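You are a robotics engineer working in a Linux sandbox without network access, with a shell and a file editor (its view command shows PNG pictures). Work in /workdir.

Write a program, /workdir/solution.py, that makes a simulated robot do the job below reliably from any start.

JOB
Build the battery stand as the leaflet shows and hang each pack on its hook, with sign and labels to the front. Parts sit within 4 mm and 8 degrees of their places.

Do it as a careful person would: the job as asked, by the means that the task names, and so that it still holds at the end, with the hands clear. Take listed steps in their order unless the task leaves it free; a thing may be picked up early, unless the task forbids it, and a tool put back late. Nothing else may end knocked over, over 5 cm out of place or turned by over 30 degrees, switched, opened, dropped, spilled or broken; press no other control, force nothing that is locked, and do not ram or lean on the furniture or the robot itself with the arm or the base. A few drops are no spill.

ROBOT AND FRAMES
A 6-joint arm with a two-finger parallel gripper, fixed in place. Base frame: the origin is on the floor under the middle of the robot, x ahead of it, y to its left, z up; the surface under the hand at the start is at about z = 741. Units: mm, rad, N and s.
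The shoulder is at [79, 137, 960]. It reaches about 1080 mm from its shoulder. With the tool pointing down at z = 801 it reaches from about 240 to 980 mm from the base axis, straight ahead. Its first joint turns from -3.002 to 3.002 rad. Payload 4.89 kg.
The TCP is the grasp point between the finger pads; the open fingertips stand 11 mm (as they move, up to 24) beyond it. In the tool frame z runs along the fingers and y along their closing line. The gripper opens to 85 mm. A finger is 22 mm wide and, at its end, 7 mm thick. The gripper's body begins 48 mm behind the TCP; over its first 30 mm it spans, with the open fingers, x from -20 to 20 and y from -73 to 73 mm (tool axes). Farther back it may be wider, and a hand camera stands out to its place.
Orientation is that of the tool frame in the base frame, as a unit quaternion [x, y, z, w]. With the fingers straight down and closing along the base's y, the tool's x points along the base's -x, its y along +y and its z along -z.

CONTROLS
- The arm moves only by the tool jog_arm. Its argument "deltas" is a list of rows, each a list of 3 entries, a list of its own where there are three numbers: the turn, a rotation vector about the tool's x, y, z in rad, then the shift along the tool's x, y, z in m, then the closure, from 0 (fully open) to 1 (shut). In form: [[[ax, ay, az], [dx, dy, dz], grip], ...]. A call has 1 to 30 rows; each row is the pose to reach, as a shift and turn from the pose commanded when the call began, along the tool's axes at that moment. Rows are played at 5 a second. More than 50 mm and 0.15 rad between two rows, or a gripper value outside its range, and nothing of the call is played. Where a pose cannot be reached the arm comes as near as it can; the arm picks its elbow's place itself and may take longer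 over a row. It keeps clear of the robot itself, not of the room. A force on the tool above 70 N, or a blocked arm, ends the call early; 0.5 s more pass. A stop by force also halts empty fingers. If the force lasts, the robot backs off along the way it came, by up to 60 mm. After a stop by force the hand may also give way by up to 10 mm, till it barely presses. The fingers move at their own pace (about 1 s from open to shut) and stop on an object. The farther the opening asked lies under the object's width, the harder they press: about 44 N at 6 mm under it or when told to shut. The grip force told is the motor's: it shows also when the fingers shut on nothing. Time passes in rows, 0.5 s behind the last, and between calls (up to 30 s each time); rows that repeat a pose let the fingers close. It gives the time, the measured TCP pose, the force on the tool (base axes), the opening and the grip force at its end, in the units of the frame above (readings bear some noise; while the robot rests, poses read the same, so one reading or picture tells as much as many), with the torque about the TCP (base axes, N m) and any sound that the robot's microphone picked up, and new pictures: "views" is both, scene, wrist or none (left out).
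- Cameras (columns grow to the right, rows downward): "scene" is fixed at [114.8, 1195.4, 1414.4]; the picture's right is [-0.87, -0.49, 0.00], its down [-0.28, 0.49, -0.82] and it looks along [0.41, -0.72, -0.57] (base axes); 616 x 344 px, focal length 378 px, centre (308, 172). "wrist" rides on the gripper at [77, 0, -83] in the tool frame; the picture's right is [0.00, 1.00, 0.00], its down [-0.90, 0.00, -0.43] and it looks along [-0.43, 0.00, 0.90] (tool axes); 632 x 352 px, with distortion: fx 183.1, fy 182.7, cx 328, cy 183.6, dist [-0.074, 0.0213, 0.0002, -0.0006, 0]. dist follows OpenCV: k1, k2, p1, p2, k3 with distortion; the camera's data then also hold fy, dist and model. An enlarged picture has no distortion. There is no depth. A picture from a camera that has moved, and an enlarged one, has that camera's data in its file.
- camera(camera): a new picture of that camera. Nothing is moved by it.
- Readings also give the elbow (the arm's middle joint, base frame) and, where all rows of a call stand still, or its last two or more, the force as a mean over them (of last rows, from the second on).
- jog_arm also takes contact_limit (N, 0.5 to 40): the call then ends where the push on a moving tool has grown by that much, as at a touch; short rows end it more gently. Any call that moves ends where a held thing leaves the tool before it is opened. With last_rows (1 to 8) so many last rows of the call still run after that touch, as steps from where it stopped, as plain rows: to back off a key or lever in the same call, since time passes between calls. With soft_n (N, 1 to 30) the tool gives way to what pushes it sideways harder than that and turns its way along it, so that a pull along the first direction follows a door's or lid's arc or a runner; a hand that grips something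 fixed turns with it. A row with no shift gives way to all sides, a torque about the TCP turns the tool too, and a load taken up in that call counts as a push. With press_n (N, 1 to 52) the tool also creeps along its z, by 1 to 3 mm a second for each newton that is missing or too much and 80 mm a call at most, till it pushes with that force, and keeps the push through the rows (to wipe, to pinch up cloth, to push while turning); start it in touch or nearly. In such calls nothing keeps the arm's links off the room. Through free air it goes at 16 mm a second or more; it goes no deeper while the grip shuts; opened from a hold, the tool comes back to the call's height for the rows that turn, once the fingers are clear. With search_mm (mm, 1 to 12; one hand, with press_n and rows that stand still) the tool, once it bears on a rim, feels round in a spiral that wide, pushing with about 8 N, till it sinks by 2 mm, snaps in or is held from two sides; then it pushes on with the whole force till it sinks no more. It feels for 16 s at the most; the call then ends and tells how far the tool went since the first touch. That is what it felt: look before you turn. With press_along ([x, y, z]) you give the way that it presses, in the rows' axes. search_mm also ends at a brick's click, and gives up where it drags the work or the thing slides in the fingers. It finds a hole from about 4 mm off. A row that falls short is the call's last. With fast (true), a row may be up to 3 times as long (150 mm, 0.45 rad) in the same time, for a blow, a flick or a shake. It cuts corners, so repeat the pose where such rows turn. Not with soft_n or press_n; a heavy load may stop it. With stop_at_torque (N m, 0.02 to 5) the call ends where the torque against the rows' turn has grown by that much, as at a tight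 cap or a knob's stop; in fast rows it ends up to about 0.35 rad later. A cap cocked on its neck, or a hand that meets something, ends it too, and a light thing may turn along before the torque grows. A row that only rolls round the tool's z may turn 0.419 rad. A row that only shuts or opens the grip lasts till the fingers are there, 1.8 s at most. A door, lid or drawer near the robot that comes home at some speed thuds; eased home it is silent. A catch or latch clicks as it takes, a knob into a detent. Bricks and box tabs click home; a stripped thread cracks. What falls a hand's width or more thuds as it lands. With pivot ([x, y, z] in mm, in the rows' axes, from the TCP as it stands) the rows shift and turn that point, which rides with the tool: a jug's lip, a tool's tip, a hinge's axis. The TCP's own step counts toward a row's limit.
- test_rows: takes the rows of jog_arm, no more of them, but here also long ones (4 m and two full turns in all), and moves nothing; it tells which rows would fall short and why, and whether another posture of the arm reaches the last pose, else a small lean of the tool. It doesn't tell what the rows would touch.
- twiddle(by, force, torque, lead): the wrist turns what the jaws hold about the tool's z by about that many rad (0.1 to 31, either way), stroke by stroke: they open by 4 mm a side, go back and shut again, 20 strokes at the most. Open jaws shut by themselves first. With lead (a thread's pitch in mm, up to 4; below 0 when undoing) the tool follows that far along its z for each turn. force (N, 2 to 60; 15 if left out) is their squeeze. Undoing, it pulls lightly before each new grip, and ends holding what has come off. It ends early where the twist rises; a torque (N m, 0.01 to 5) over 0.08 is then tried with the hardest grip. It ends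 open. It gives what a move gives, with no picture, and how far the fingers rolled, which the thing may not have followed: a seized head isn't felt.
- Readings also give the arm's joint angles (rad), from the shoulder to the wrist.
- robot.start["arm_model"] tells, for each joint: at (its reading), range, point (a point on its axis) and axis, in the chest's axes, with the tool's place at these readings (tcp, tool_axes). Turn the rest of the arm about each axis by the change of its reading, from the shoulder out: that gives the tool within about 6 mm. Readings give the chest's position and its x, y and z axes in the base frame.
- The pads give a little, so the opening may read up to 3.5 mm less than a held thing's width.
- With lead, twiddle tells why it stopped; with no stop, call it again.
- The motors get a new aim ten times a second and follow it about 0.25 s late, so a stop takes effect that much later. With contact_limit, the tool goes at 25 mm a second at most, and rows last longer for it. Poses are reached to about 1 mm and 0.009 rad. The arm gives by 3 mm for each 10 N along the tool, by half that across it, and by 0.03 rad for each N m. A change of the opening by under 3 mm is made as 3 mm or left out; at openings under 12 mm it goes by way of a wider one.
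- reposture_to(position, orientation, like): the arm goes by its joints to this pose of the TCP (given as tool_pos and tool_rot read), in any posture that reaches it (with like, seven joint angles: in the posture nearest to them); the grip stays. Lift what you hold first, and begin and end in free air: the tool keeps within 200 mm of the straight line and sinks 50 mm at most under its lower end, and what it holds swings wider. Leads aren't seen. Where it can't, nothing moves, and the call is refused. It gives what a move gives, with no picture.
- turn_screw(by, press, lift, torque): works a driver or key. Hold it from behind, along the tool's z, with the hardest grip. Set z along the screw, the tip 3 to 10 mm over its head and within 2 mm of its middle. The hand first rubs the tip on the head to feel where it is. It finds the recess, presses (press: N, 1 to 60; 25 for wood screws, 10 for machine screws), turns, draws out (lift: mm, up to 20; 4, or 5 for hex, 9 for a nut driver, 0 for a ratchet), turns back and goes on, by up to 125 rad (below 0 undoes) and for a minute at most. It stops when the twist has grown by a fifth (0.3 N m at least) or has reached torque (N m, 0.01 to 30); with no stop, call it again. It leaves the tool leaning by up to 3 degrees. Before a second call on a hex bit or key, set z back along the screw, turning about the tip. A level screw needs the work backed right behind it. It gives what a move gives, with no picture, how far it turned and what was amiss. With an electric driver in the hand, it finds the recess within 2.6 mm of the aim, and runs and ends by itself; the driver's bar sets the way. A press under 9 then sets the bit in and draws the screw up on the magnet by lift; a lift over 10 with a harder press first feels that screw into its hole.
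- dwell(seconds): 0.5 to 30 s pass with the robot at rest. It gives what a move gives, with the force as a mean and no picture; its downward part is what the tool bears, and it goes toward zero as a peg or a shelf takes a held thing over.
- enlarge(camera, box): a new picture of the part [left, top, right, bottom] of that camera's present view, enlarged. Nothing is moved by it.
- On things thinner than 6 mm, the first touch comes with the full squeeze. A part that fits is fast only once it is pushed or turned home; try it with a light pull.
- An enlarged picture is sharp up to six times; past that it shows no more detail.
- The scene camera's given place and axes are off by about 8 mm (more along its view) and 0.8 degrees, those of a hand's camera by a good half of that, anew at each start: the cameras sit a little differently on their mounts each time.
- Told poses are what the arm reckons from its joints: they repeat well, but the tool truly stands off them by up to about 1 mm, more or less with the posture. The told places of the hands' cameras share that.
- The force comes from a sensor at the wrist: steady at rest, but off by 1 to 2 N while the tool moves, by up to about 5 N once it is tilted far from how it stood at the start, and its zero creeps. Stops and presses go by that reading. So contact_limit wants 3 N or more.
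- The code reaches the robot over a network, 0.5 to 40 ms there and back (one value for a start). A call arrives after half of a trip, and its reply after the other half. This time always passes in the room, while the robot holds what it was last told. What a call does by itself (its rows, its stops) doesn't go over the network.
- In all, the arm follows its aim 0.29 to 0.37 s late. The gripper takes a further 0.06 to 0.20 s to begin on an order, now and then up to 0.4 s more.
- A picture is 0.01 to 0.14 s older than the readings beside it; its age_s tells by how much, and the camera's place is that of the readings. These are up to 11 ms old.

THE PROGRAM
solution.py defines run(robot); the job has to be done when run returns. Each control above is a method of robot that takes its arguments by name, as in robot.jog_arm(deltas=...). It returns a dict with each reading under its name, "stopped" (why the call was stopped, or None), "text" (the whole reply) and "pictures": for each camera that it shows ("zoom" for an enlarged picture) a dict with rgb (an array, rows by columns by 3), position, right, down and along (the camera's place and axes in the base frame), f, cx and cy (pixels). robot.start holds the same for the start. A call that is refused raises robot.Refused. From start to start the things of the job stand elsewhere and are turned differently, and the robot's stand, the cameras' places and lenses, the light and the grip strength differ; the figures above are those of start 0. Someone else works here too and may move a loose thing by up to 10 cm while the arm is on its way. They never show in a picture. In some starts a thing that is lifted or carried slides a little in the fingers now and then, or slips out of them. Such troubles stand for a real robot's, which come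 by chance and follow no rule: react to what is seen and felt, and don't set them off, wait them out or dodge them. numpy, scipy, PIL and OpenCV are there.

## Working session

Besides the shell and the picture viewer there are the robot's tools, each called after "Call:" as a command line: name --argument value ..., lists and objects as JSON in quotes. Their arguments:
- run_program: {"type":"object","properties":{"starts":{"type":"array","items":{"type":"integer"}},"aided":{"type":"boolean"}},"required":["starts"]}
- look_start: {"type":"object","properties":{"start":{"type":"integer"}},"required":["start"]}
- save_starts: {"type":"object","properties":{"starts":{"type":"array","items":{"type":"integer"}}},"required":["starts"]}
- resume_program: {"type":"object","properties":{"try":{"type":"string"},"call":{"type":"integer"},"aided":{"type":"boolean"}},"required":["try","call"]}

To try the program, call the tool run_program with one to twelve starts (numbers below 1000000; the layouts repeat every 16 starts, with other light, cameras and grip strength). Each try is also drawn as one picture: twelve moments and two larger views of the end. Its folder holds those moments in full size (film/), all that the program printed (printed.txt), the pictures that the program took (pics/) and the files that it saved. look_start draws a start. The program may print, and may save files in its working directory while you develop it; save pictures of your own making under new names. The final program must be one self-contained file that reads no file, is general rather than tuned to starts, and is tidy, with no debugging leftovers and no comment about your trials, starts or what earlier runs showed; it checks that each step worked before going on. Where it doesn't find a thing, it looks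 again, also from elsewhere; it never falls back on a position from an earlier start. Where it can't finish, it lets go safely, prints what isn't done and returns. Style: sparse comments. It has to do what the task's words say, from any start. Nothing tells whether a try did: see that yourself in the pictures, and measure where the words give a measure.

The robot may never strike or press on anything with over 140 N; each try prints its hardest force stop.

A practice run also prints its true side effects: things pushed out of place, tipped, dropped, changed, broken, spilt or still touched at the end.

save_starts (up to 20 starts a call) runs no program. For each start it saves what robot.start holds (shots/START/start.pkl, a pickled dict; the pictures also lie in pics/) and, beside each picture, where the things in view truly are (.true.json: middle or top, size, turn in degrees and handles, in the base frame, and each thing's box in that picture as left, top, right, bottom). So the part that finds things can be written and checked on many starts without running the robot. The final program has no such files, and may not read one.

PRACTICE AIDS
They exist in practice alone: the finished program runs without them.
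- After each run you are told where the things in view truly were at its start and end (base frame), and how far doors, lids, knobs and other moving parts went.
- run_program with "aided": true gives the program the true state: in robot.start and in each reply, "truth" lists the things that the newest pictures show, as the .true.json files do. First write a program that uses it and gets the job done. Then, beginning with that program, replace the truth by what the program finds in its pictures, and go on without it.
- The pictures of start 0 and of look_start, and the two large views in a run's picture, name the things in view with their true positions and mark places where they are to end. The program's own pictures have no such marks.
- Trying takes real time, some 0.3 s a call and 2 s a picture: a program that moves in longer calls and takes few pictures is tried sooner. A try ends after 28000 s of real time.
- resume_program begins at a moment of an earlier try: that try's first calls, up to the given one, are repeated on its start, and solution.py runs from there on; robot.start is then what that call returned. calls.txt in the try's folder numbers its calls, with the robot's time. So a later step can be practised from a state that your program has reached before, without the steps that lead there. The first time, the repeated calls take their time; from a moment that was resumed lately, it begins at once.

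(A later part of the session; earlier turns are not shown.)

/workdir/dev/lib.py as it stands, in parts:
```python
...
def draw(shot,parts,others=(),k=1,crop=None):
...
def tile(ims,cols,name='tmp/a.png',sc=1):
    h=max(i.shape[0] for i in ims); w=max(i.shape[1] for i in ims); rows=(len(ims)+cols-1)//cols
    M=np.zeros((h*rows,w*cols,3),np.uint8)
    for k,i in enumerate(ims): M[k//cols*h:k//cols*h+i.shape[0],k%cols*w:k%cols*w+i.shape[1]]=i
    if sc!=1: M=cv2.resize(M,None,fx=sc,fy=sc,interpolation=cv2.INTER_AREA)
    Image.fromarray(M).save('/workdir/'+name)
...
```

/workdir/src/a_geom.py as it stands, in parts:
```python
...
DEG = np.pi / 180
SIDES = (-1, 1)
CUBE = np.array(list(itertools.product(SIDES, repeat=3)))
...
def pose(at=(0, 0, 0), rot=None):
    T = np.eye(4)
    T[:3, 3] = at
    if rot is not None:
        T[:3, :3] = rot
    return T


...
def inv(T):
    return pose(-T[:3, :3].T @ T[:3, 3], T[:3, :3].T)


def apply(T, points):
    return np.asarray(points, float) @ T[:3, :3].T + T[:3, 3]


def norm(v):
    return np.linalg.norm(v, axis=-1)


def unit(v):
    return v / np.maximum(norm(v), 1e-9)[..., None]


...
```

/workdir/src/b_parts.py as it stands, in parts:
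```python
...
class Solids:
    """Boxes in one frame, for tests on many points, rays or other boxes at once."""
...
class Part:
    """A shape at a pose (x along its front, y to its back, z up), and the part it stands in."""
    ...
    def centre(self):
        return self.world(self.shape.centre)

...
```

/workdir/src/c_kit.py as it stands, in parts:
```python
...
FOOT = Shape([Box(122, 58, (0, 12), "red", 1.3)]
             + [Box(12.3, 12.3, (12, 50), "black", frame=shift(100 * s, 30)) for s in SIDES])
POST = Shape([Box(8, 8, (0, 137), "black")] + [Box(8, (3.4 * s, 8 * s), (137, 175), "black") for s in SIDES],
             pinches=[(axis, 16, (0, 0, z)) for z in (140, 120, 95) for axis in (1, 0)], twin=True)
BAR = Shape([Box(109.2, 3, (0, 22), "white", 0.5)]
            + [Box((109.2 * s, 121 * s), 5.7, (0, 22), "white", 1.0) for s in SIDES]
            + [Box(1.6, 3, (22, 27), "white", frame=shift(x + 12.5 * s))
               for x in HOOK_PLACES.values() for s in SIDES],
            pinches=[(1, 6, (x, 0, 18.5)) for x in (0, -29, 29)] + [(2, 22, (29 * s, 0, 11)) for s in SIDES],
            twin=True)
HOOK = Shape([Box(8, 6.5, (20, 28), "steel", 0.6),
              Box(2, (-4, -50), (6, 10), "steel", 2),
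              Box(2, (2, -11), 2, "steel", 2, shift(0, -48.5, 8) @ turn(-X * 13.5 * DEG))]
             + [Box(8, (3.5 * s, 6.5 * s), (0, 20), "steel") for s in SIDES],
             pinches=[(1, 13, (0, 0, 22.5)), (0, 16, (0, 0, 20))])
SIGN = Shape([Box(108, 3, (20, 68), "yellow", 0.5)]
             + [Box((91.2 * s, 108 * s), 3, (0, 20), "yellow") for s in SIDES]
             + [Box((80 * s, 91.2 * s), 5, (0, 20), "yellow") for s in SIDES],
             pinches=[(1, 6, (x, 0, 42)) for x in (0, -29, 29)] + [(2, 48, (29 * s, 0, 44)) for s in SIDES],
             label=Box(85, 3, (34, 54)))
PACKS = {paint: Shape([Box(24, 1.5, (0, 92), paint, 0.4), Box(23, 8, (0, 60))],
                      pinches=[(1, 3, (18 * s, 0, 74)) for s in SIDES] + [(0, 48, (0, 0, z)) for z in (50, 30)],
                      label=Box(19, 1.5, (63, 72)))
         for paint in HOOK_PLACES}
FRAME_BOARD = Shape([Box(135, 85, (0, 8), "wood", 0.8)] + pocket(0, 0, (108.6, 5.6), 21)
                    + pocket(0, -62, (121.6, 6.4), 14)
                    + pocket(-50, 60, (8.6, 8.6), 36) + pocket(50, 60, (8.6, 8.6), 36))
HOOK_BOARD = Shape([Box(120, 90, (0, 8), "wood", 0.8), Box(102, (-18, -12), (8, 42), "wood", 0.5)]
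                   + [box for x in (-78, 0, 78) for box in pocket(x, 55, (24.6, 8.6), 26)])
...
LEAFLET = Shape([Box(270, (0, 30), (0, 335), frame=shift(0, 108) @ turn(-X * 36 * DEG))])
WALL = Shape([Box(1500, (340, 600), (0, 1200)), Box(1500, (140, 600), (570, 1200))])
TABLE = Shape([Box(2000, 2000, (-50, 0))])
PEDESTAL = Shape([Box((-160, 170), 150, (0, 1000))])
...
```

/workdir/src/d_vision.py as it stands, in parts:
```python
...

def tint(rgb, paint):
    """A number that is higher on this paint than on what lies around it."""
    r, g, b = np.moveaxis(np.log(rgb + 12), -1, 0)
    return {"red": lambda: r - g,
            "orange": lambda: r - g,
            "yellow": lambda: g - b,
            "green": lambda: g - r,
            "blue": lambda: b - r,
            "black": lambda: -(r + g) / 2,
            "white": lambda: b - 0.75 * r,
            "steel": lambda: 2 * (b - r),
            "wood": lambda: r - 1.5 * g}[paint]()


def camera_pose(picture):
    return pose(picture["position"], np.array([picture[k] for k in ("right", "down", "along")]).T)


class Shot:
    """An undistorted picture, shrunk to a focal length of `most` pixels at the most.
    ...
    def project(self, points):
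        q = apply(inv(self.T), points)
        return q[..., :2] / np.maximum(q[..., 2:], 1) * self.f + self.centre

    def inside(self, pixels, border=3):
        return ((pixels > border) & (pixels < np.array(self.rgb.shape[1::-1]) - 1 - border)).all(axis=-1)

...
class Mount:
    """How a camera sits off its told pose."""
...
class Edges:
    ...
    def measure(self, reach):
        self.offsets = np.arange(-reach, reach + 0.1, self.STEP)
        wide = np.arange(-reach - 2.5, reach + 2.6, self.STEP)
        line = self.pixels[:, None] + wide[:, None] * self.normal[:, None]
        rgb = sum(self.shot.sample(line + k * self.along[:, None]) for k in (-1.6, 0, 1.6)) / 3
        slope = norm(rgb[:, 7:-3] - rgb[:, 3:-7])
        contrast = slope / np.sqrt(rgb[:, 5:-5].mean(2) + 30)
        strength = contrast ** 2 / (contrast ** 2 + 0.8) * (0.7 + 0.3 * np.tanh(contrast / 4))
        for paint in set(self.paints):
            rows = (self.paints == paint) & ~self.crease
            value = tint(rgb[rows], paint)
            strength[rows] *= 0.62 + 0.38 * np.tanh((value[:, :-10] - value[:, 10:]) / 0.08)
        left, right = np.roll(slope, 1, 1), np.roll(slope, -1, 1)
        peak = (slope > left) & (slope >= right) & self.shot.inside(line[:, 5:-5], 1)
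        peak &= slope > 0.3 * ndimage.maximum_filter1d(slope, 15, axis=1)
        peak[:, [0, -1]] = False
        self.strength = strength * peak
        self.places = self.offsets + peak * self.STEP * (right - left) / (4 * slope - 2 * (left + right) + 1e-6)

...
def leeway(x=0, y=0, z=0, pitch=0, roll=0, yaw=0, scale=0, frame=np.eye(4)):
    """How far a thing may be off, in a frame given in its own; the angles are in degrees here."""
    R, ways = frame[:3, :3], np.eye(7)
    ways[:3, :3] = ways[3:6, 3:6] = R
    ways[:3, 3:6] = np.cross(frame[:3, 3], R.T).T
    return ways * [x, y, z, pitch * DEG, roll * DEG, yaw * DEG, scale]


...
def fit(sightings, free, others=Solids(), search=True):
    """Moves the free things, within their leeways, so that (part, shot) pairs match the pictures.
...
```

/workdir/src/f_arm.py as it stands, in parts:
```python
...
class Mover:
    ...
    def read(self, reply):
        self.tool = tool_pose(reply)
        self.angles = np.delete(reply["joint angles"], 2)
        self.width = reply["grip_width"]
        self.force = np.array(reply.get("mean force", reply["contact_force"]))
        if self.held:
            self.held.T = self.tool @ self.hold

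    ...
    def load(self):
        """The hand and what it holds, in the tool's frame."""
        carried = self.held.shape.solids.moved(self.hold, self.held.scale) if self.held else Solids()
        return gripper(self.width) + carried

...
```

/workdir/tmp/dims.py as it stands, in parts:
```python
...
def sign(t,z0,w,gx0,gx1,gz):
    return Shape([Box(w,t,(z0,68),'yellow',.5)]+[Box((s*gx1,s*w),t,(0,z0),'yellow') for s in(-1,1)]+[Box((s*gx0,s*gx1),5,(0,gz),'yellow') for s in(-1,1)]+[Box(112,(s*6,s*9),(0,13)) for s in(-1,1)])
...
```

Call:
run_program --starts '[3,28,9,11,2,8,13]' --aided true

```text
start 3: the program ran to its end; ended at 244 s after 107 calls; force stops 0; side effects: none; picture: runs/012_start3/film.png
truly, at the start (base frame, mm): stand foot middle [565.0, 221.0, 754.0], turned 129.0 degrees; forked post middle [432.0, 561.0, 822.0], turned -47.0 degrees; forked post middle [498.0, 490.0, 822.0], turned -47.0 degrees; cross bar middle [379.0, 446.0, 751.0], turned -47.0 degrees; header sign middle [423.0, 486.0, 771.0], turned -47.0 degrees; display hook middle [731.0, 104.0, 765.0], turned -47.0 degrees; battery pack middle [850.0, 112.0, 782.0], turned -47.0 degrees; display hook middle [782.0, 49.0, 765.0], turned -47.0 degrees; battery pack middle [901.0, 57.0, 782.0], turned -47.0 degrees; display hook middle [833.0, -6.0, 765.0], turned -47.0 degrees; battery pack middle [799.0, 167.0, 782.0], turned -47.0 degrees; frame parts board middle [423.0, 486.0, 748.0], turned -47.0 degrees; stand leaflet middle [559.0, 668.0, 863.0], turned -49.0 degrees
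truly, at the end (base frame, mm): stand foot middle [565.0, 221.0, 754.0], turned 129.0 degrees; forked post middle [432.0, 561.0, 822.0], turned -47.0 degrees; forked post middle [529.0, 358.0, 814.0], turned 14.0 degrees; cross bar middle [576.0, 207.0, 755.0], turned -4.0 degrees; header sign middle [423.0, 486.0, 771.0], turned -47.0 degrees; display hook middle [716.0, 82.0, 751.0], turned 19.0 degrees; battery pack middle [850.0, 112.0, 782.0], turned -47.0 degrees; display hook middle [568.0, 262.0, 750.0], turned 162.0 degrees; battery pack middle [901.0, 57.0, 782.0], turned -47.0 degrees; display hook middle [834.0, -6.0, 764.0], turned -47.0 degrees; battery pack middle [799.0, 167.0, 782.0], turned -47.0 degrees; frame parts board middle [423.0, 486.0, 748.0], turned -47.0 degrees; stand leaflet middle [559.0, 668.0, 863.0], turned -49.0 degrees

start 28: the program ran to its end; ended at 230 s after 103 calls; force stops 0; side effects: none; picture: runs/012_start28/film.png
truly, at the start (base frame, mm): stand foot middle [542.0, 322.0, 761.0], turned 83.0 degrees; forked post middle [654.0, 649.0, 832.0], turned -91.0 degrees; forked post middle [653.0, 549.0, 832.0], turned -91.0 degrees; cross bar middle [532.0, 601.0, 758.0], turned -91.0 degrees; header sign middle [594.0, 600.0, 778.0], turned -91.0 degrees; display hook middle [546.0, 89.0, 772.0], turned -86.0 degrees; battery pack middle [647.0, 17.0, 790.0], turned -86.0 degrees; display hook middle [551.0, 11.0, 772.0], turned -86.0 degrees; battery pack middle [652.0, -61.0, 790.0], turned -86.0 degrees; display hook middle [556.0, -67.0, 772.0], turned -86.0 degrees; battery pack middle [642.0, 95.0, 790.0], turned -86.0 degrees; hook and battery board middle [592.0, 14.0, 757.0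], turned -86.0 degrees
truly, at the end (base frame, mm): stand foot middle [542.0, 322.0, 761.0], turned 83.0 degrees; forked post middle [654.0, 649.0, 832.0], turned -91.0 degrees; forked post middle [585.0, 323.0, 836.0], turned -79.0 degrees; cross bar middle [532.0, 601.0, 758.0], turned -91.0 degrees; header sign middle [594.0, 600.0, 778.0], turned -91.0 degrees; display hook middle [514.0, 121.0, 749.0], turned 84.0 degrees; battery pack middle [653.0, 214.0, 760.0], turned -138.0 degrees; display hook middle [563.0, 284.0, 756.0], turned -3.0 degrees; battery pack middle [652.0, -61.0, 790.0], turned -86.0 degrees; display hook middle [556.0, -67.0, 772.0], turned -86.0 degrees; battery pack middle [642.0, 95.0, 790.0], turned -86.0 degrees; hook and battery board middle [592.0, 14.0, 757.0], turned -86.0 degrees

start 9: the program ran to its end; ended at 239 s after 105 calls; force stops 0; side effects: none; picture: runs/012_start9/film.png
truly, at the start (base frame, mm): stand foot middle [470.0, -357.0, 770.0], turned -122.0 degrees; forked post middle [788.0, -197.0, 836.0], turned -134.0 degrees; forked post middle [723.0, -265.0, 836.0], turned -134.0 degrees; cross bar middle [673.0, -152.0, 767.0], turned -134.0 degrees; header sign middle [715.0, -192.0, 786.0], turned -134.0 degrees; display hook middle [340.0, -505.0, 780.0], turned -136.0 degrees; battery pack middle [351.0, -620.0, 797.0], turned -136.0 degrees; display hook middle [288.0, -556.0, 780.0], turned -136.0 degrees; battery pack middle [299.0, -671.0, 797.0], turned -136.0 degrees; display hook middle [236.0, -607.0, 780.0], turned -136.0 degrees; battery pack middle [403.0, -569.0, 797.0], turned -136.0 degrees; hook and battery board middle [315.0, -584.0, 766.0], turned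 -136.0 degrees
truly, at the end (base frame, mm): stand foot middle [470.0, -357.0, 770.0], turned -122.0 degrees; forked post middle [788.0, -197.0, 836.0], turned -134.0 degrees; forked post middle [723.0, -265.0, 836.0], turned -134.0 degrees; cross bar middle [504.0, -246.0, 761.0], turned 175.0 degrees; header sign middle [384.0, -356.0, 757.0], turned -118.0 degrees; display hook middle [340.0, -505.0, 780.0], turned -136.0 degrees; battery pack middle [350.0, -620.0, 797.0], turned -135.0 degrees; display hook middle [438.0, -536.0, 757.0], turned -107.0 degrees; battery pack middle [305.0, -615.0, 762.0], turned -44.0 degrees; display hook middle [236.0, -607.0, 780.0], turned -136.0 degrees; battery pack middle [403.0, -569.0, 797.0], turned -136.0 degrees; hook and battery board middle [315.0, -583.0, 766.0], turned -136.0 degrees; frame parts board middle [715.0, -192.0, 763.0], turned -134.0 degrees

start 11: the program ran to its end; ended at 243 s after 104 calls; force stops 0; side effects: none; picture: runs/012_start11/film.png
truly, at the start (base frame, mm): stand foot middle [582.0, 237.0, 760.0], turned 33.0 degrees; forked post middle [765.0, 566.0, 826.0], turned -96.0 degrees; forked post middle [755.0, 473.0, 826.0], turned -96.0 degrees; cross bar middle [631.0, 513.0, 757.0], turned 85.0 degrees; header sign middle [704.0, 525.0, 776.0], turned -96.0 degrees; display hook middle [619.0, 52.0, 770.0], turned -101.0 degrees; battery pack middle [693.0, -37.0, 787.0], turned -101.0 degrees; display hook middle [605.0, -19.0, 770.0], turned -101.0 degrees; battery pack middle [678.0, -108.0, 787.0], turned -101.0 degrees; display hook middle [591.0, -91.0, 770.0], turned -101.0 degrees; battery pack middle [707.0, 34.0, 787.0], turned -101.0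 degrees
truly, at the end (base frame, mm): stand foot middle [582.0, 237.0, 760.0], turned 33.0 degrees; forked post middle [765.0, 566.0, 826.0], turned -96.0 degrees; forked post middle [646.0, 385.0, 745.0], turned 165.0 degrees; cross bar middle [631.0, 514.0, 757.0], turned 85.0 degrees; header sign middle [639.0, 182.0, 751.0], turned -114.0 degrees; display hook middle [606.0, 38.0, 758.0], turned -30.0 degrees; battery pack middle [501.0, 325.0, 745.0], turned 57.0 degrees; display hook middle [604.0, -19.0, 770.0], turned -101.0 degrees; battery pack middle [678.0, -108.0, 787.0], turned -101.0 degrees; display hook middle [590.0, -91.0, 770.0], turned -101.0 degrees; battery pack middle [706.0, 34.0, 787.0], turned -101.0 degrees; hook and battery board middle [642.0, -27.0, 757.0], turned -101.0 degrees

start 2: the program ran to its end; ended at 0 s after 0 calls; force stops 0; side effects: none; picture: runs/012_start2/film.png
truly, at the start (base frame, mm): stand foot middle [546.0, 248.0, 756.0], turned 132.0 degrees; forked post middle [690.0, 582.0, 826.0], turned -98.0 degrees; forked post middle [677.0, 484.0, 826.0], turned -98.0 degrees; cross bar middle [588.0, 397.0, 745.0], turned 175.0 degrees; header sign middle [625.0, 541.0, 773.0], turned -98.0 degrees; display hook middle [534.0, 35.0, 767.0], turned -88.0 degrees; battery pack middle [630.0, -39.0, 785.0], turned -88.0 degrees; display hook middle [536.0, -42.0, 767.0], turned -88.0 degrees; battery pack middle [632.0, -116.0, 785.0], turned -88.0 degrees; display hook middle [538.0, -118.0, 767.0], turned -88.0 degrees; battery pack middle [628.0, 38.0, 785.0], turned -88.0 degrees; hook and battery board middle [576.0, -41.0, 752.0], turned -88.0 degrees
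truly, at the end (base frame, mm): stand foot middle [546.0, 248.0, 756.0], turned 132.0 degrees; forked post middle [690.0, 582.0, 826.0], turned -98.0 degrees; forked post middle [677.0, 484.0, 826.0], turned -98.0 degrees; cross bar middle [588.0, 397.0, 745.0], turned 175.0 degrees; header sign middle [625.0, 541.0, 773.0], turned -98.0 degrees; display hook middle [534.0, 35.0, 767.0], turned -88.0 degrees; battery pack middle [630.0, -39.0, 785.0], turned -88.0 degrees; display hook middle [536.0, -42.0, 767.0], turned -88.0 degrees; battery pack middle [632.0, -116.0, 785.0], turned -88.0 degrees; display hook middle [538.0, -118.0, 767.0], turned -88.0 degrees; battery pack middle [628.0, 38.0, 785.0], turned -88.0 degrees; hook and battery board middle [576.0, -41.0, 752.0], turned -88.0 degrees

start 8: the program ran to its end; ended at 239 s after 104 calls; force stops 0; side effects: none; picture: runs/012_start8/film.png
truly, at the start (base frame, mm): stand foot middle [216.0, 609.0, 766.0], turned 51.0 degrees; forked post middle [61.0, 920.0, 832.0], turned -48.0 degrees; forked post middle [122.0, 850.0, 832.0], turned -48.0 degrees; cross bar middle [7.0, 810.0, 763.0], turned -48.0 degrees; header sign middle [50.0, 848.0, 782.0], turned -48.0 degrees; display hook middle [333.0, 478.0, 776.0], turned -53.0 degrees; battery pack middle [448.0, 473.0, 793.0], turned -53.0 degrees; display hook middle [376.0, 420.0, 776.0], turned -53.0 degrees; battery pack middle [491.0, 415.0, 793.0], turned -53.0 degrees; display hook middle [420.0, 362.0, 776.0], turned -53.0 degrees; battery pack middle [405.0, 531.0, 793.0], turned -53.0 degrees; hook and battery board middle [407.0, 443.0, 762.0], turned -53.0 degrees; frame parts board middle [50.0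, 848.0, 760.0], turned -48.0 degrees
truly, at the end (base frame, mm): stand foot middle [216.0, 609.0, 766.0], turned 51.0 degrees; forked post middle [61.0, 920.0, 832.0], turned -48.0 degrees; forked post middle [194.0, 696.0, 824.0], turned -40.0 degrees; cross bar middle [7.0, 810.0, 763.0], turned -48.0 degrees; header sign middle [50.0, 848.0, 782.0], turned -48.0 degrees; display hook middle [218.0, 469.0, 774.0], turned 1.0 degrees; battery pack middle [355.0, 626.0, 750.0], turned 6.0 degrees; display hook middle [172.0, 609.0, 767.0], turned -133.0 degrees; battery pack middle [491.0, 415.0, 793.0], turned -53.0 degrees; display hook middle [420.0, 362.0, 776.0], turned -53.0 degrees; battery pack middle [405.0, 531.0, 793.0], turned -53.0 degrees; hook and battery board middle [407.0, 443.0, 762.0], turned -53.0 degrees; frame parts board middle [50.0, 848.0, 760.0], turned -48.0 degrees

start 13: the program ran to its end; ended at 258 s after 106 calls; force stops 0; side effects: none; picture: runs/012_start13/film.png
truly, at the start (base frame, mm): stand foot middle [617.0, 316.0, 754.0], turned 176.0 degrees; forked post middle [702.0, 611.0, 820.0], turned -106.0 degrees; forked post middle [675.0, 520.0, 820.0], turned -106.0 degrees; cross bar middle [592.0, 558.0, 751.0], turned 69.0 degrees; header sign middle [634.0, 581.0, 770.0], turned -106.0 degrees; display hook middle [544.0, 112.0, 764.0], turned -99.0 degrees; battery pack middle [622.0, 26.0, 781.0], turned -99.0 degrees; display hook middle [533.0, 40.0, 764.0], turned -99.0 degrees; battery pack middle [611.0, -47.0, 781.0], turned -99.0 degrees; display hook middle [521.0, -32.0, 764.0], turned -99.0 degrees; battery pack middle [634.0, 98.0, 781.0], turned -99.0 degrees
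truly, at the end (base frame, mm): stand foot middle [617.0, 316.0, 754.0], turned 176.0 degrees; forked post middle [702.0, 611.0, 820.0], turned -106.0 degrees; forked post middle [675.0, 520.0, 820.0], turned -106.0 degrees; cross bar middle [624.0, 430.0, 739.0], turned 3.0 degrees; header sign middle [575.0, 418.0, 779.0], turned -121.0 degrees; display hook middle [597.0, 318.0, 755.0], turned -133.0 degrees; battery pack middle [622.0, 26.0, 781.0], turned -99.0 degrees; display hook middle [619.0, 136.0, 741.0], turned 40.0 degrees; battery pack middle [611.0, -47.0, 781.0], turned -99.0 degrees; display hook middle [521.0, -32.0, 764.0], turned -99.0 degrees; battery pack middle [633.0, 98.0, 781.0], turned -99.0 degrees; hook and battery board middle [571.0, 34.0, 750.0], turned -99.0 degrees; frame parts board middle [634.0, 581.0, 747.0], turned -106.0 degrees
```

```bash
cd /workdir && python - <<'E'
exec(open('dev/lib.py').read())
L=pickle.load(open('runs/011_start5/data.pkl','rb'))
tile([r['pic']['rgb'] for r in L[3:7]+L[8:]],4,sc=.5)
E
```

```text
(no output)
```

View /workdir/tmp/a.png

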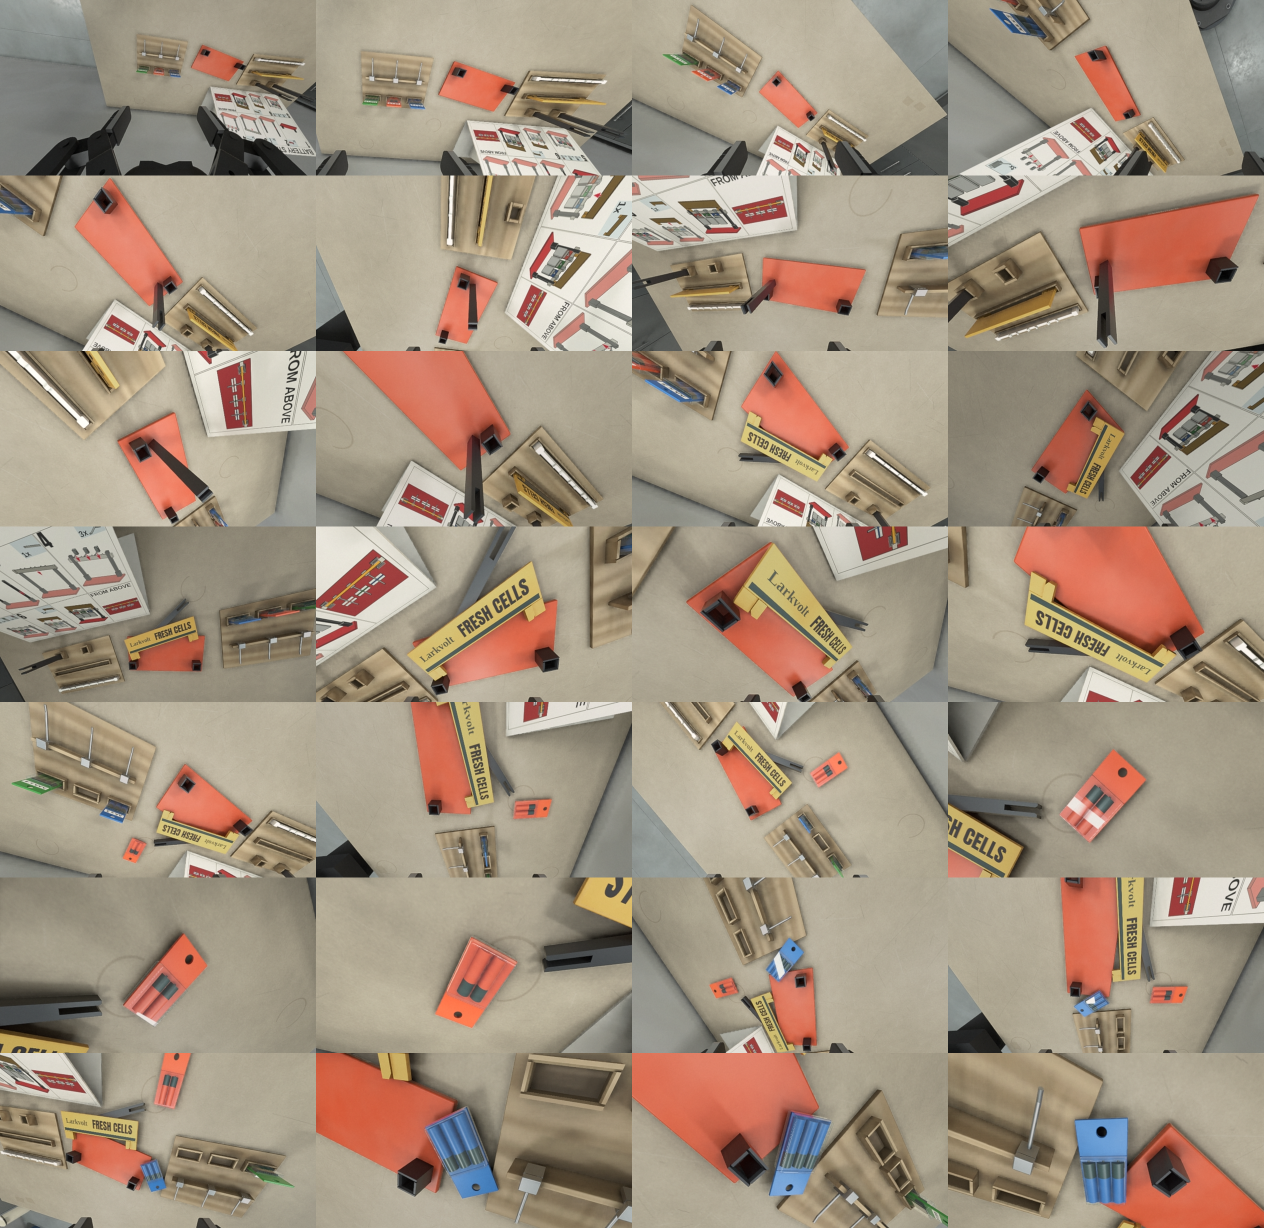

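```bash
cd /workdir && head -3 runs/012_start2/printed.txt; cat >> dev/lib.py <<'E'
def shape_of(n,k): return PACKS[k] if k else dict(table=TABLE,pedestal=PEDESTAL,foot=FOOT,sign=SIGN,bar=BAR,post=POST,hook=HOOK,fb=FRAME_BOARD,hb=HOOK_BOARD,leaflet=LEAFLET,wall=WALL)[n]
def load(f):
    L=pickle.load(open(f,'rb'))
    for r in L:
        m=Mount(); m.T=r['mount']; r['shot']=Shot(r['pic'],m,Solids(*r['cover']),r['most']); ps=[]
        for n,k,T,sc,lost in r['parts']:
            p=Part(n,shape_of(n,k),T,sc); p.lost=lost; p.key=k; ps.append(p)
        r['parts']=ps
    return L
SETS=[f for f in sorted(glob.glob('/workdir/runs/01[12]_*/data.pkl')) if os.path.getsize(f)>1e5]
E
python - <<'E'
exec(open('dev/lib.py').read())
ims=[]
for f in SETS:
    L=load(f); near=[r for r in L if r['tag'][0]=='near']
    for r in near[::3]:
        p=r['parts'][r['tag'][1]]
        if p.name in('hook','bar'):
            rgb=r['shot'].rgb; l=np.log(rgb+12); g=np.median(l.reshape(-1,3),0); d=l-g
            v=d[...,2]-d[...,1]; u=d[...,0]-d[...,1]
            vis=np.dstack([128+u*400,128+d[...,1]*60,128+v*600]).clip(0,255).astype(np.uint8)
            ims+=[cv2.resize(x,(316,176)) for x in (rgb.astype(np.uint8),vis)]
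tile(ims,4)
E
```

```text
TROUBLE there is no free way for the arm
```

View /workdir/tmp/a.png

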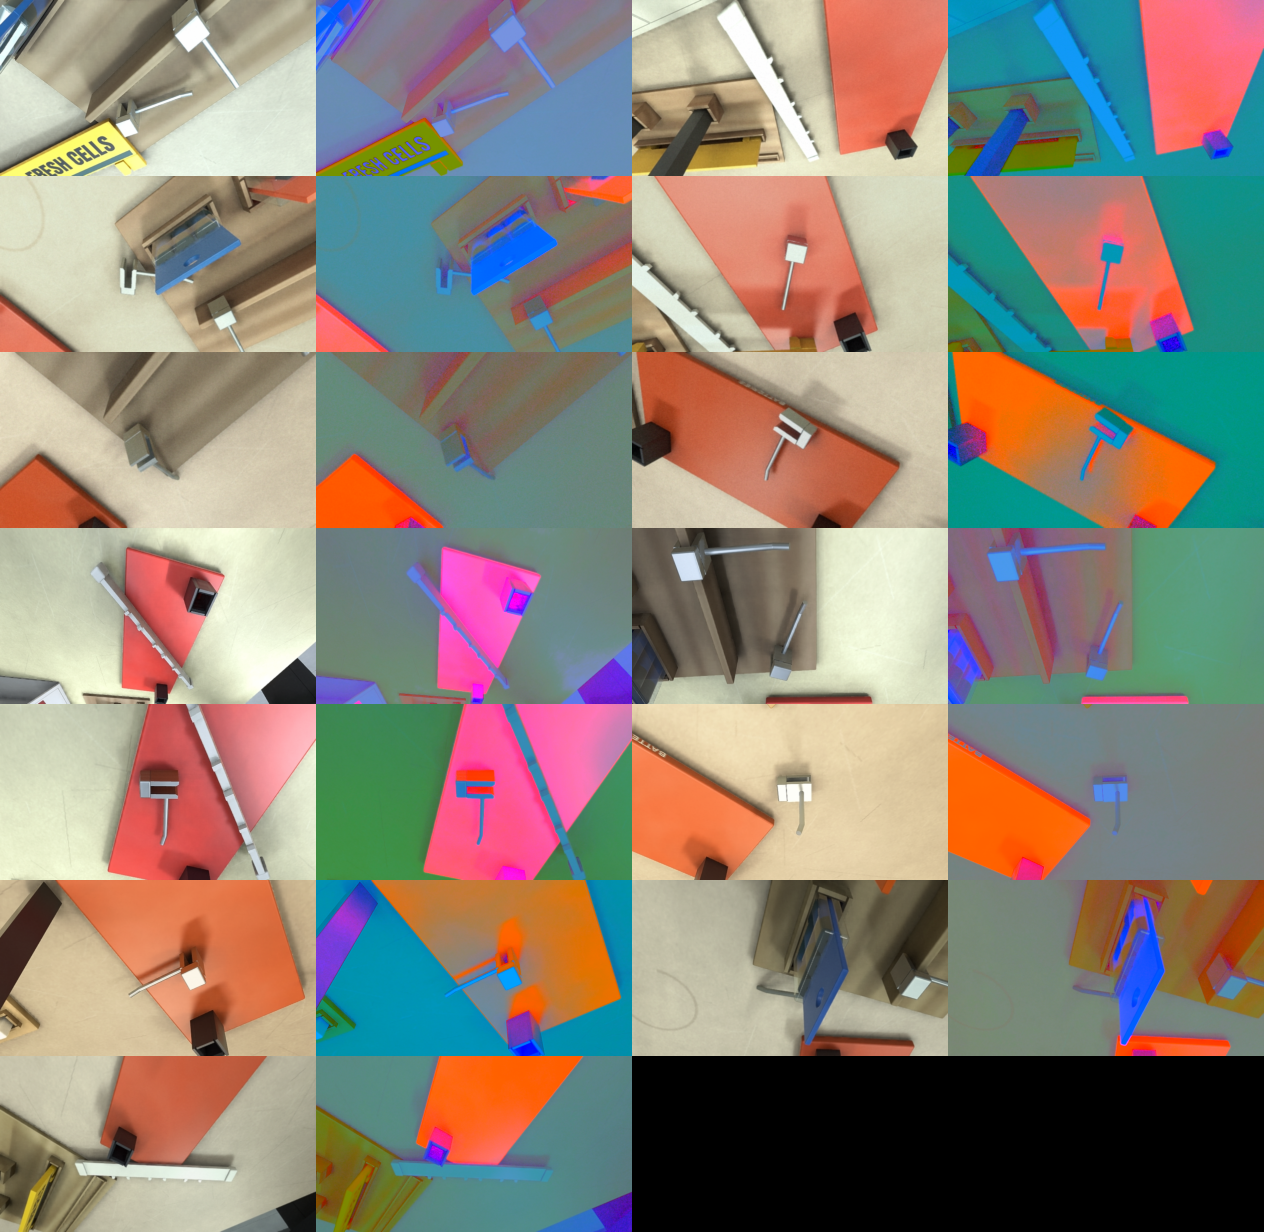

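```bash
cd /workdir && cat > src/e_finder.py <<'E'


class Traces:
    """A shot's edges, sorted by the way that they face; those of known things count for little."""
    WAYS = 16

    def __init__(self, shot, paint, known, centre):
        self.shot = shot
        self.per_mm = shot.f / max(apply(inv(shot.T), centre)[2], 150)
        slopes = np.stack([cv2.Sobel(shot.rgb, -1, 1 - k, k) for k in (0, 1)], axis=-1)
        steepest = np.take_along_axis(slopes, norm(slopes).argmax(2)[..., None, None], 2)[:, :, 0]
        self.rows, self.columns = at = np.nonzero(cv2.Canny(*cv2.split((8 * steepest).astype(np.int16)), 90, 90))
        contrast = norm(norm(slopes[at])) / 4 / np.sqrt(shot.rgb[at].mean(1) + 30)
        self.strength = contrast ** 2 / (contrast ** 2 + 1.5) * self.novelty(known + shot.cover)[at]
        value = cv2.GaussianBlur(tint(shot.rgb, paint), (0, 0), 1.0)
        rise = np.c_[cv2.Sobel(value, -1, 1, 0)[at], cv2.Sobel(value, -1, 0, 1)[at]] / 2
        self.polarity = np.tanh((rise * unit(steepest[at])).sum(1))
        self.ways = self.way(steepest[at])

    def way(self, normals):
        return np.rint(np.arctan2(normals[..., 1], normals[..., 0]) * self.WAYS / (2 * np.pi)).astype(int) % self.WAYS

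    def novelty(self, known):
        mask = np.ones(self.shot.rgb.shape[:2], np.float32)
        for frame, half in zip(known.frames, known.halves):
            corners = apply(frame, CUBE * half)
            if apply(inv(self.shot.T), corners)[:, 2].min() < 5 or half.max() > 500:
                continue
            pixels = self.shot.project(corners).astype(np.int32)
            outline = cv2.convexHull(pixels)
            cv2.polylines(mask, [outline, cv2.convexHull(pixels[1::2])], True, 0.35, int(3 + 2 * self.per_mm))
            if half[:2].min() < 45:
                cv2.fillConvexPoly(mask, outline, 0.35)
        return mask

    def image(self, values):
        image = np.zeros(self.shot.rgb.shape[:2], np.float32)
        image[self.rows, self.columns] = values
        return image

    def interest(self, points):
        """How much there is near each point that the known things don't explain."""
        pixels = self.shot.project(points)
        near = cv2.GaussianBlur(self.image(self.strength ** 4), (0, 0), 4 * self.per_mm) * 10 * self.per_mm
        seen = np.tanh(2 * ndimage.map_coordinates(near, pixels.T[::-1], order=0))
        return 0.01 + np.where(self.shot.inside(pixels), seen, 0.02)

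    def widen(self, mm):
        size = max(mm * self.per_mm, 1.0)
        disc = cv2.getStructuringElement(cv2.MORPH_ELLIPSE, (2 * round(size) + 1,) * 2)
        maps = []
        for way in range(self.WAYS):
            facing = np.cos((self.ways - way) * 2 * np.pi / self.WAYS)
            values = self.strength * facing ** 6 * (0.62 - 0.38 * np.sign(facing) * self.polarity)
            maps.append(cv2.GaussianBlur(cv2.dilate(self.image(values), disc), (0, 0), 0.6 * size))
        self.maps = np.pad(np.array(maps) - 0.5 * np.mean(maps, axis=0), ((0, 0), (1, 1), (1, 1)))

    def rate(self, poses, shape, rows):
        """For each pose of the shape, how well these rows of its edge points lie on traces."""
        poses = (inv(self.shot.T) @ poses).astype(np.float32)
        q, a, b = (v[rows].astype(np.float32) @ poses[:, :3, :3].transpose(0, 2, 1)
                   for v in (shape.points, shape.a, shape.b))
        q += poses[:, None, :3, 3]
        sees_a, sees_b = (-np.einsum("ijk,ijk->ij", q, v)[..., None] for v in (a, b))
        normals = unit(np.sign(sees_a) * (sees_a * b[..., :2] - sees_b * a[..., :2]))
        radii = shape.radii[rows, None].astype(np.float32)
        weight = ((sees_a * sees_b < 0) + 0.3 * ((sees_a > 0) & (sees_b > 0) & (radii < 1.2)))[..., 0]
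        pixels = (q[..., :2] + radii * normals) / np.maximum(q[..., 2:], 1) * self.shot.f + self.shot.centre
        pixels = np.clip(pixels + 1.5, 0, np.array(self.maps.shape[:0:-1]) - 1).astype(int)
        values = self.maps[self.way(normals), pixels[..., 1], pixels[..., 0]]
        return (values * weight).sum(1) / (weight.sum(1) + 1)


def poses_of(places, turns, scales=1.0):
    poses = np.tile(np.eye(4), (len(places), 1, 1))
    poses[:, :3, :3], poses[:, :3, 3] = turns.as_matrix() * np.reshape(scales, (-1, 1, 1)), places
    return poses


def search(part, shots, known, centre, radius, level=False, doubt=0.0):
    """The likeliest poses of a part that lies within radius of a centre on the table, best first.

    level: it stands the right way up. doubt: how far the table's height, and the part's length, may be off."""
    rng, shape = np.random.default_rng(0), part.shape
    traces = [Traces(shot, shape.paints[0], known, centre) for shot in shots]
    levers = norm(np.cross(np.eye(3)[:, None], shape.points - shape.centre)).mean(axis=1)
    axes, quarters = (Z, Rotation.create_group("C2")) if level else (np.ones(3), Rotation.create_group("O"))

    def rate(poses, count):
        low = (poses[:, 2, :3] @ shape.corners.T).min(axis=1) + poses[:, 2, 3] - centre[2]
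        poses[:, 2, 3] += np.clip(low, -1.5 - doubt, 1.5 + doubt if level else 200) - low
        rows = rng.permutation(len(shape.points))[:count]
        merit = np.concatenate([np.mean([t.rate(chunk, shape, rows) for t in traces], axis=0)
                                for chunk in np.array_split(poses, 1 + len(poses) // 500)])
        return merit - np.clip((low - 15 - doubt) / 500, 0, 0.05)

    def vary(poses, size):
        n = len(poses)
        steps = size * rng.standard_t(2, (n, 7)) * (rng.random((n, 7)) < 0.5)
        turns = Rotation.from_rotvec(steps[:, 3:6] / levers * axes + (rng.random((n, 1)) < 0.15)
                                     * quarters[rng.integers(len(quarters), size=n)].as_rotvec())
        scales = np.clip(1 + steps[:, 6] / 250, *((part.scale + s * doubt / 250) / norm(poses[:, :3, 0]) for s in SIDES))
        pivots = np.where(rng.random((n, 1)) < 0.5, shape.centre, rng.choice(shape.points, n))
        return poses @ poses_of(steps[:, :3] + pivots - turns.apply(pivots) * scales[:, None], turns, scales)

    count = 24000
    seeds = centre + np.c_[rng.uniform(-radius, radius, (300000, 2)), rng.exponential(25, 300000)]
    odds = np.prod([t.interest(seeds) for t in traces], axis=0) ** (4 / len(traces))
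    tilts = rng.standard_normal((count, 3)) * rng.choice((0.03, 0.15, 0.4), (count, 1)) * axes
    turns = (Rotation.from_rotvec(tilts) * Rotation.from_rotvec(np.outer(rng.uniform(0, 2 * np.pi, count), Z))
             * quarters[rng.integers(len(quarters), size=count)])
    anchors = turns.apply(rng.choice(shape.points, count)) * part.scale
    poses = poses_of(rng.choice(seeds, count, p=odds / odds.sum()) - anchors, turns, part.scale)
    coarsest = np.clip(levers.max() / 12, 3.5, 9)
    for size, keep in zip(np.geomspace(coarsest, 1.2, 4), (160, 70, 30, 14)):
        for t in traces:
            t.widen(size)
        poses = poses[np.argsort(-rate(poses, 60 if len(poses) > 1000 else 400))]
        poses = poses[distinct(poses[:3000], shape, 2 * size, keep)]
        for _ in range(5):
            brood = vary(np.repeat(poses, 30, axis=0), 0.6 * size)
            brood[::30] = poses
            poses = brood[30 * np.arange(len(poses)) + rate(brood, 60 + 3000 // keep).reshape(-1, 30).argmax(1)]
    merit = rate(poses, 1000)
    order = np.argsort(-merit)
    order = order[distinct(poses[order], shape, 3, 6)]
    return [(m, Part(part.name, shape, pose(T[:3, 3], unit(T[:3, :3])), norm(T[:3, 0])))
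            for m, T in zip(merit[order], poses[order])]


def distinct(poses, shape, apart, most):
    """The indices of the first poses that differ from each other by this many mm."""
    marks = np.c_[shape.corners, np.ones(len(shape.corners))][:8:3] @ poses.transpose(0, 2, 1)
    left, chosen = np.arange(len(poses)), []
    while len(left) and len(chosen) < most:
        chosen.append(left[0])
        left = left[norm(marks[left] - marks[left[0]]).max(axis=1) > apart]
    return chosen
E
python - <<'E'
s=open('/workdir/src/d_vision.py').read()
a=s.index('def tint('); b=s.index('def camera_pose(')
s=s[:a]+'''TINTS = {"red": (4, -4, 0), "orange": (4, -4, 0), "yellow": (0, 6, -6), "green": (-6, 6, 0), "blue": (-5, 0, 5),
         "black": (-3, -3, 0), "white": (-9, 0, 12), "steel": (-12, 0, 12), "wood": (12, -18, 0)}


def tint(rgb, paint):
    """A number that is higher, by one or more, on this paint than on what lies around it."""
    return np.log(rgb + 12) @ np.float32(TINTS[paint])


'''+s[b:]
s=s.replace("np.tanh((value[:, :-10] - value[:, 10:]) / 0.08)","np.tanh(value[:, :-10] - value[:, 10:])")
open('/workdir/src/d_vision.py','w').write(s)
E
cat > dev/t_find.py <<'E'
exec(open('dev/lib.py').read())
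mode=sys.argv[1]; names=sys.argv[2].split(','); ims=[]
for f in SETS:
    L=load(f); R=[r for r in L if r['tag'][0]==mode]; N={r['tag'][1]:r['tag'][2] for r in L if r['tag'][0]=='near'}
    for i in range(0,len(R),3):
        rs=R[i:i+3]; r=rs[0]; p=r['parts'][r['tag'][1]]; t=N.get(r['tag'][1])
        if p.name not in names or not t: continue
        known=sum((q.solids for q in r['parts'] if not q.lost),Solids()); z=r['parts'][0].T[2,3]
        c=r['tag'][2] if mode=='far' else np.array([*t['centre'][:2],z])
        shots=[x['shot'] for x in rs]; t0=time.time()
        res=search(p,shots,known,c,260 if mode=='far' else norm(p.corners-p.centre).max()+20)
        dt=time.time()-t0; out=[]
        for m,g in res[:3]:
            sc=fit([(g,x) for x in shots],{g:leeway(1,1,1,2,2,2,frame=pose(g.shape.centre))},known,False)
            out.append('%.2f/%.2f e%.0f t%.0f'%(m,sc,norm(g.centre-t['centre']),np.arccos(g.T[2,2])/DEG))
        print(f.split('/')[-2][4:],p.name,'tilt',t['tilt'],'%.1fs'%dt,out,flush=True)
        g=res[0][1]; ims+=[cv2.resize(draw(x,[g],known),(316,176),interpolation=cv2.INTER_AREA) for x in shots[:2]]
tile(ims,4,name=f'tmp/{mode}.png')
E
export OMP_NUM_THREADS=1; python dev/t_find.py near hook,bar,post,sign,pack > tmp/n.txt & python dev/t_find.py far hook,bar,post,sign,pack > tmp/f.txt; wait; cat tmp/n.txt; echo; cat tmp/f.txt
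```

```text
Traceback (most recent call last):
  File "/workdir/dev/t_find.py", line 11, in <module>
    res=search(p,shots,known,c,260 if mode=='far' else norm(p.corners-p.centre).max()+20)
  File "/workdir/src/e_finder.py", line 85, in search
    traces = [Traces(shot, shape.paints[0], known, centre) for shot in shots]
              ~~~~~~^^^^^^^^^^^^^^^^^^^^^^^^^^^^^^^^^^^^^^
  File "/workdir/src/e_finder.py", line 14, in __init__
    self.strength = contrast ** 2 / (contrast ** 2 + 1.5) * self.novelty(known + shot.cover)[at]
                                                            ~~~~~~~~~~~~^^^^^^^^^^^^^^^^^^^^
  File "/workdir/src/e_finder.py", line 31, in novelty
    cv2.polylines(mask, [outline, cv2.convexHull(pixels[1::2])], True, 0.35, int(3 + 2 * self.per_mm))
                                  ~~~~~~~~~~~~~~^^^^^^^^^^^^^^
cv2.error: OpenCV(4.12.0) /io/opencv/modules/imgproc/src/convhull.cpp:143: error: (-215:Assertion failed) total >= 0 && (depth == CV_32F || depth == CV_32S) in function 'convexHull'

Traceback (most recent call last):
  File "/workdir/dev/t_find.py", line 11, in <module>
    res=search(p,shots,known,c,260 if mode=='far' else norm(p.corners-p.centre).max()+20)
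  File "/workdir/src/e_finder.py", line 85, in search
    traces = [Traces(shot, shape.paints[0], known, centre) for shot in shots]
              ~~~~~~^^^^^^^^^^^^^^^^^^^^^^^^^^^^^^^^^^^^^^
  File "/workdir/src/e_finder.py", line 14, in __init__
    self.strength = contrast ** 2 / (contrast ** 2 + 1.5) * self.novelty(known + shot.cover)[at]
                                                            ~~~~~~~~~~~~^^^^^^^^^^^^^^^^^^^^
  File "/workdir/src/e_finder.py", line 31, in novelty
    cv2.polylines(mask, [outline, cv2.convexHull(pixels[1::2])], True, 0.35, int(3 + 2 * self.per_mm))
                                  ~~~~~~~~~~~~~~^^^^^^^^^^^^^^
cv2.error: OpenCV(4.12.0) /io/opencv/modules/imgproc/src/convhull.cpp:143: error: (-215:Assertion failed) total >= 0 && (depth == CV_32F || depth == CV_32S) in function 'convexHull'
```

```bash
cd /workdir && sed -i 's/cv2.convexHull(pixels\[1::2\])/pixels[[1, 3, 7, 5]]/' src/e_finder.py; export OMP_NUM_THREADS=1; python dev/t_find.py near hook,bar,post,sign,pack > tmp/n.txt 2>&1 & cd /workdir; python dev/t_find.py far hook,bar,post,sign,pack > tmp/f.txt 2>/dev/null; wait; cat tmp/n.txt; echo; cat tmp/f.txt
```

```text
start5 post tilt 0 2.7s ['0.44/0.72 e1 t0', '0.43/0.72 e1 t0', '0.43/0.69 e1 t180']
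start5 sign tilt 87 3.0s ['0.41/0.64 e0 t87', '0.41/0.64 e0 t87', '0.23/0.41 e3 t86']
start5 pack tilt 90 2.7s ['0.66/0.71 e1 t91', '0.65/0.71 e1 t92', '0.63/0.66 e1 t90']
start5 pack tilt 95 2.7s ['0.65/0.77 e1 t95', '0.64/0.77 e1 t95', '0.64/0.72 e1 t85']
start11 post tilt 90 3.0s ['0.51/0.59 e1 t90', '0.51/0.58 e1 t90', '0.50/0.64 e1 t90']
start11 sign tilt 90 3.2s ['0.50/0.61 e1 t90', '0.49/0.61 e1 t90', '0.43/0.61 e1 t90']
start11 pack tilt 90 2.9s ['0.67/0.72 e2 t90', '0.67/0.73 e2 t90', '0.66/0.73 e2 t90']
start11 hook tilt 0 3.3s ['0.41/0.45 e2 t1', '0.32/0.41 e49 t0', '0.29/0.26 e6 t174']
start13 bar tilt 94 3.5s ['0.43/0.55 e1 t94', '0.43/0.55 e1 t94', '0.40/0.54 e1 t95']
start13 sign tilt 3 3.6s ['0.38/0.66 e1 t3', '0.37/0.66 e1 t3', '0.29/0.66 e1 t3']
start13 hook tilt 107 3.7s ['0.51/0.46 e1 t108', '0.37/0.36 e9 t110', '0.37/0.40 e50 t108']
start13 hook tilt 0 3.7s ['0.47/0.49 e1 t1', '0.35/0.26 e6 t168', '0.34/0.30 e10 t173']
start28 hook tilt 155 3.8s ['0.42/0.38 e1 t155', '0.32/0.28 e8 t16', '0.32/0.27 e9 t21']
start28 hook tilt 90 3.9s ['0.50/0.43 e1 t93', '0.41/0.36 e3 t93', '0.36/0.32 e1 t103']
start28 post tilt 0 3.6s ['0.41/0.66 e1 t0', '0.41/0.66 e1 t0', '0.38/0.60 e1 t180']
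start28 pack tilt 90 3.5s ['0.55/0.77 e1 t90', '0.55/0.77 e1 t90', '0.53/0.77 e1 t90']
start3 bar tilt 0 3.4s ['0.24/0.52 e2 t1', '0.23/0.51 e2 t1', '0.23/0.43 e4 t18']
start3 hook tilt 0 3.6s ['0.45/0.47 e2 t1', '0.33/0.26 e6 t173', '0.32/0.24 e5 t81']
start3 hook tilt 90 3.3s ['0.54/0.45 e1 t91', '0.37/0.29 e10 t154', '0.36/0.40 e7 t178']
start3 post tilt 0 3.7s ['0.38/0.66 e2 t179', '0.38/0.68 e2 t1', '0.38/0.66 e2 t179']
start8 post tilt 0 3.2s ['0.31/0.47 e9 t0', '0.30/0.47 e7 t1', '0.30/0.49 e7 t1']
start8 hook tilt 90 3.4s ['0.31/0.30 e4 t89', '0.31/0.33 e5 t89', '0.29/0.29 e7 t91']
start8 hook tilt 0 3.2s ['0.31/0.27 e10 t2', '0.30/0.25 e8 t12', '0.29/0.28 e8 t177']
start8 pack tilt 90 3.3s ['0.46/0.50 e7 t90', '0.46/0.51 e7 t90', '0.45/0.44 e5 t88']
start9 hook tilt 153 3.5s ['0.31/0.52 e2 t154', '0.26/0.32 e15 t45', '0.25/0.26 e18 t44']
start9 bar tilt 90 3.2s ['0.43/0.58 e1 t90', '0.43/0.58 e1 t89', '0.40/0.58 e1 t90']
start9 pack tilt 90 3.0s ['0.31/0.61 e2 t90', '0.31/0.61 e2 t90', '0.29/0.61 e2 t90']
start9 sign tilt 103 3.2s ['0.38/0.56 e1 t104', '0.37/0.56 e1 t104', '0.30/0.56 e1 t104']

start5 post tilt 0 2.7s ['0.48/0.76 e1 t0', '0.47/0.76 e1 t0', '0.47/0.74 e1 t180']
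start5 sign tilt 87 2.8s ['0.46/0.64 e0 t88', '0.45/0.64 e0 t88', '0.45/0.64 e0 t87']
start5 pack tilt 90 2.6s ['0.65/0.77 e1 t92', '0.65/0.77 e1 t93', '0.62/0.75 e1 t93']
start5 pack tilt 95 2.5s ['0.55/0.76 e2 t85', '0.55/0.80 e2 t94', '0.54/0.75 e2 t84']
start11 post tilt 90 2.9s ['0.39/0.62 e7 t90', '0.38/0.51 e3 t87', '0.38/0.62 e6 t90']
start11 sign tilt 90 3.1s ['0.41/0.55 e4 t91', '0.41/0.55 e4 t90', '0.40/0.55 e4 t89']
start11 pack tilt 90 2.8s ['0.59/0.66 e6 t91', '0.59/0.67 e6 t91', '0.58/0.68 e6 t89']
start11 hook tilt 0 2.9s ['0.43/0.77 e5 t1', '0.35/0.52 e11 t161', '0.31/0.57 e49 t2']
start13 bar tilt 94 3.3s ['0.37/0.64 e2 t96', '0.37/0.64 e2 t92', '0.36/0.63 e2 t94']
start13 sign tilt 3 3.4s ['0.38/0.69 e1 t3', '0.37/0.69 e1 t3', '0.36/0.69 e1 t3']
start13 hook tilt 107 3.2s ['0.42/0.54 e5 t149', '0.42/0.53 e3 t131', '0.41/0.53 e6 t154']
start13 hook tilt 0 3.3s ['0.45/0.70 e2 t1', '0.41/0.62 e183 t55', '0.40/0.62 e183 t93']
start28 hook tilt 155 3.3s ['0.34/0.55 e1 t156', '0.33/0.46 e10 t18', '0.31/0.51 e10 t20']
start28 hook tilt 90 3.4s ['0.43/0.67 e1 t89', '0.42/0.57 e6 t94', '0.41/0.56 e7 t89']
start28 post tilt 0 3.6s ['0.46/0.70 e1 t0', '0.45/0.69 e1 t0', '0.44/0.67 e1 t180']
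start28 pack tilt 90 3.4s ['0.49/0.67 e3 t90', '0.49/0.68 e3 t89', '0.48/0.67 e3 t90']
start3 bar tilt 0 3.4s ['0.30/0.53 e6 t10', '0.30/0.53 e6 t10', '0.29/0.47 e9 t167']
start3 hook tilt 0 3.3s ['0.38/0.55 e7 t5', '0.33/0.46 e3 t170', '0.33/0.48 e5 t39']
start3 hook tilt 90 3.2s ['0.45/0.60 e5 t160', '0.45/0.67 e5 t89', '0.45/0.68 e2 t96']
start3 post tilt 0 3.3s ['0.47/0.65 e2 t0', '0.46/0.65 e2 t0', '0.45/0.63 e6 t1']
start8 post tilt 0 3.1s ['0.39/0.54 e8 t1', '0.39/0.53 e8 t1', '0.39/0.54 e7 t1']
start8 hook tilt 90 3.3s ['0.26/0.42 e5 t90', '0.25/0.46 e5 t90', '0.23/0.35 e3 t88']
start8 hook tilt 0 3.1s ['0.36/0.54 e8 t4', '0.31/0.46 e17 t161', '0.30/0.49 e10 t20']
start8 pack tilt 90 3.0s ['0.39/0.54 e7 t88', '0.39/0.54 e7 t89', '0.37/0.52 e6 t89']
start9 hook tilt 153 3.0s ['0.27/0.50 e4 t151', '0.26/0.49 e5 t158', '0.25/0.47 e8 t19']
start9 bar tilt 90 3.2s ['0.34/0.61 e5 t93', '0.34/0.61 e5 t95', '0.34/0.61 e4 t86']
start9 pack tilt 90 3.0s ['0.37/0.74 e7 t95', '0.37/0.64 e9 t95', '0.37/0.74 e7 t95']
start9 sign tilt 103 3.1s ['0.36/0.53 e4 t104', '0.36/0.53 e4 t105', '0.35/0.52 e4 t105']
```

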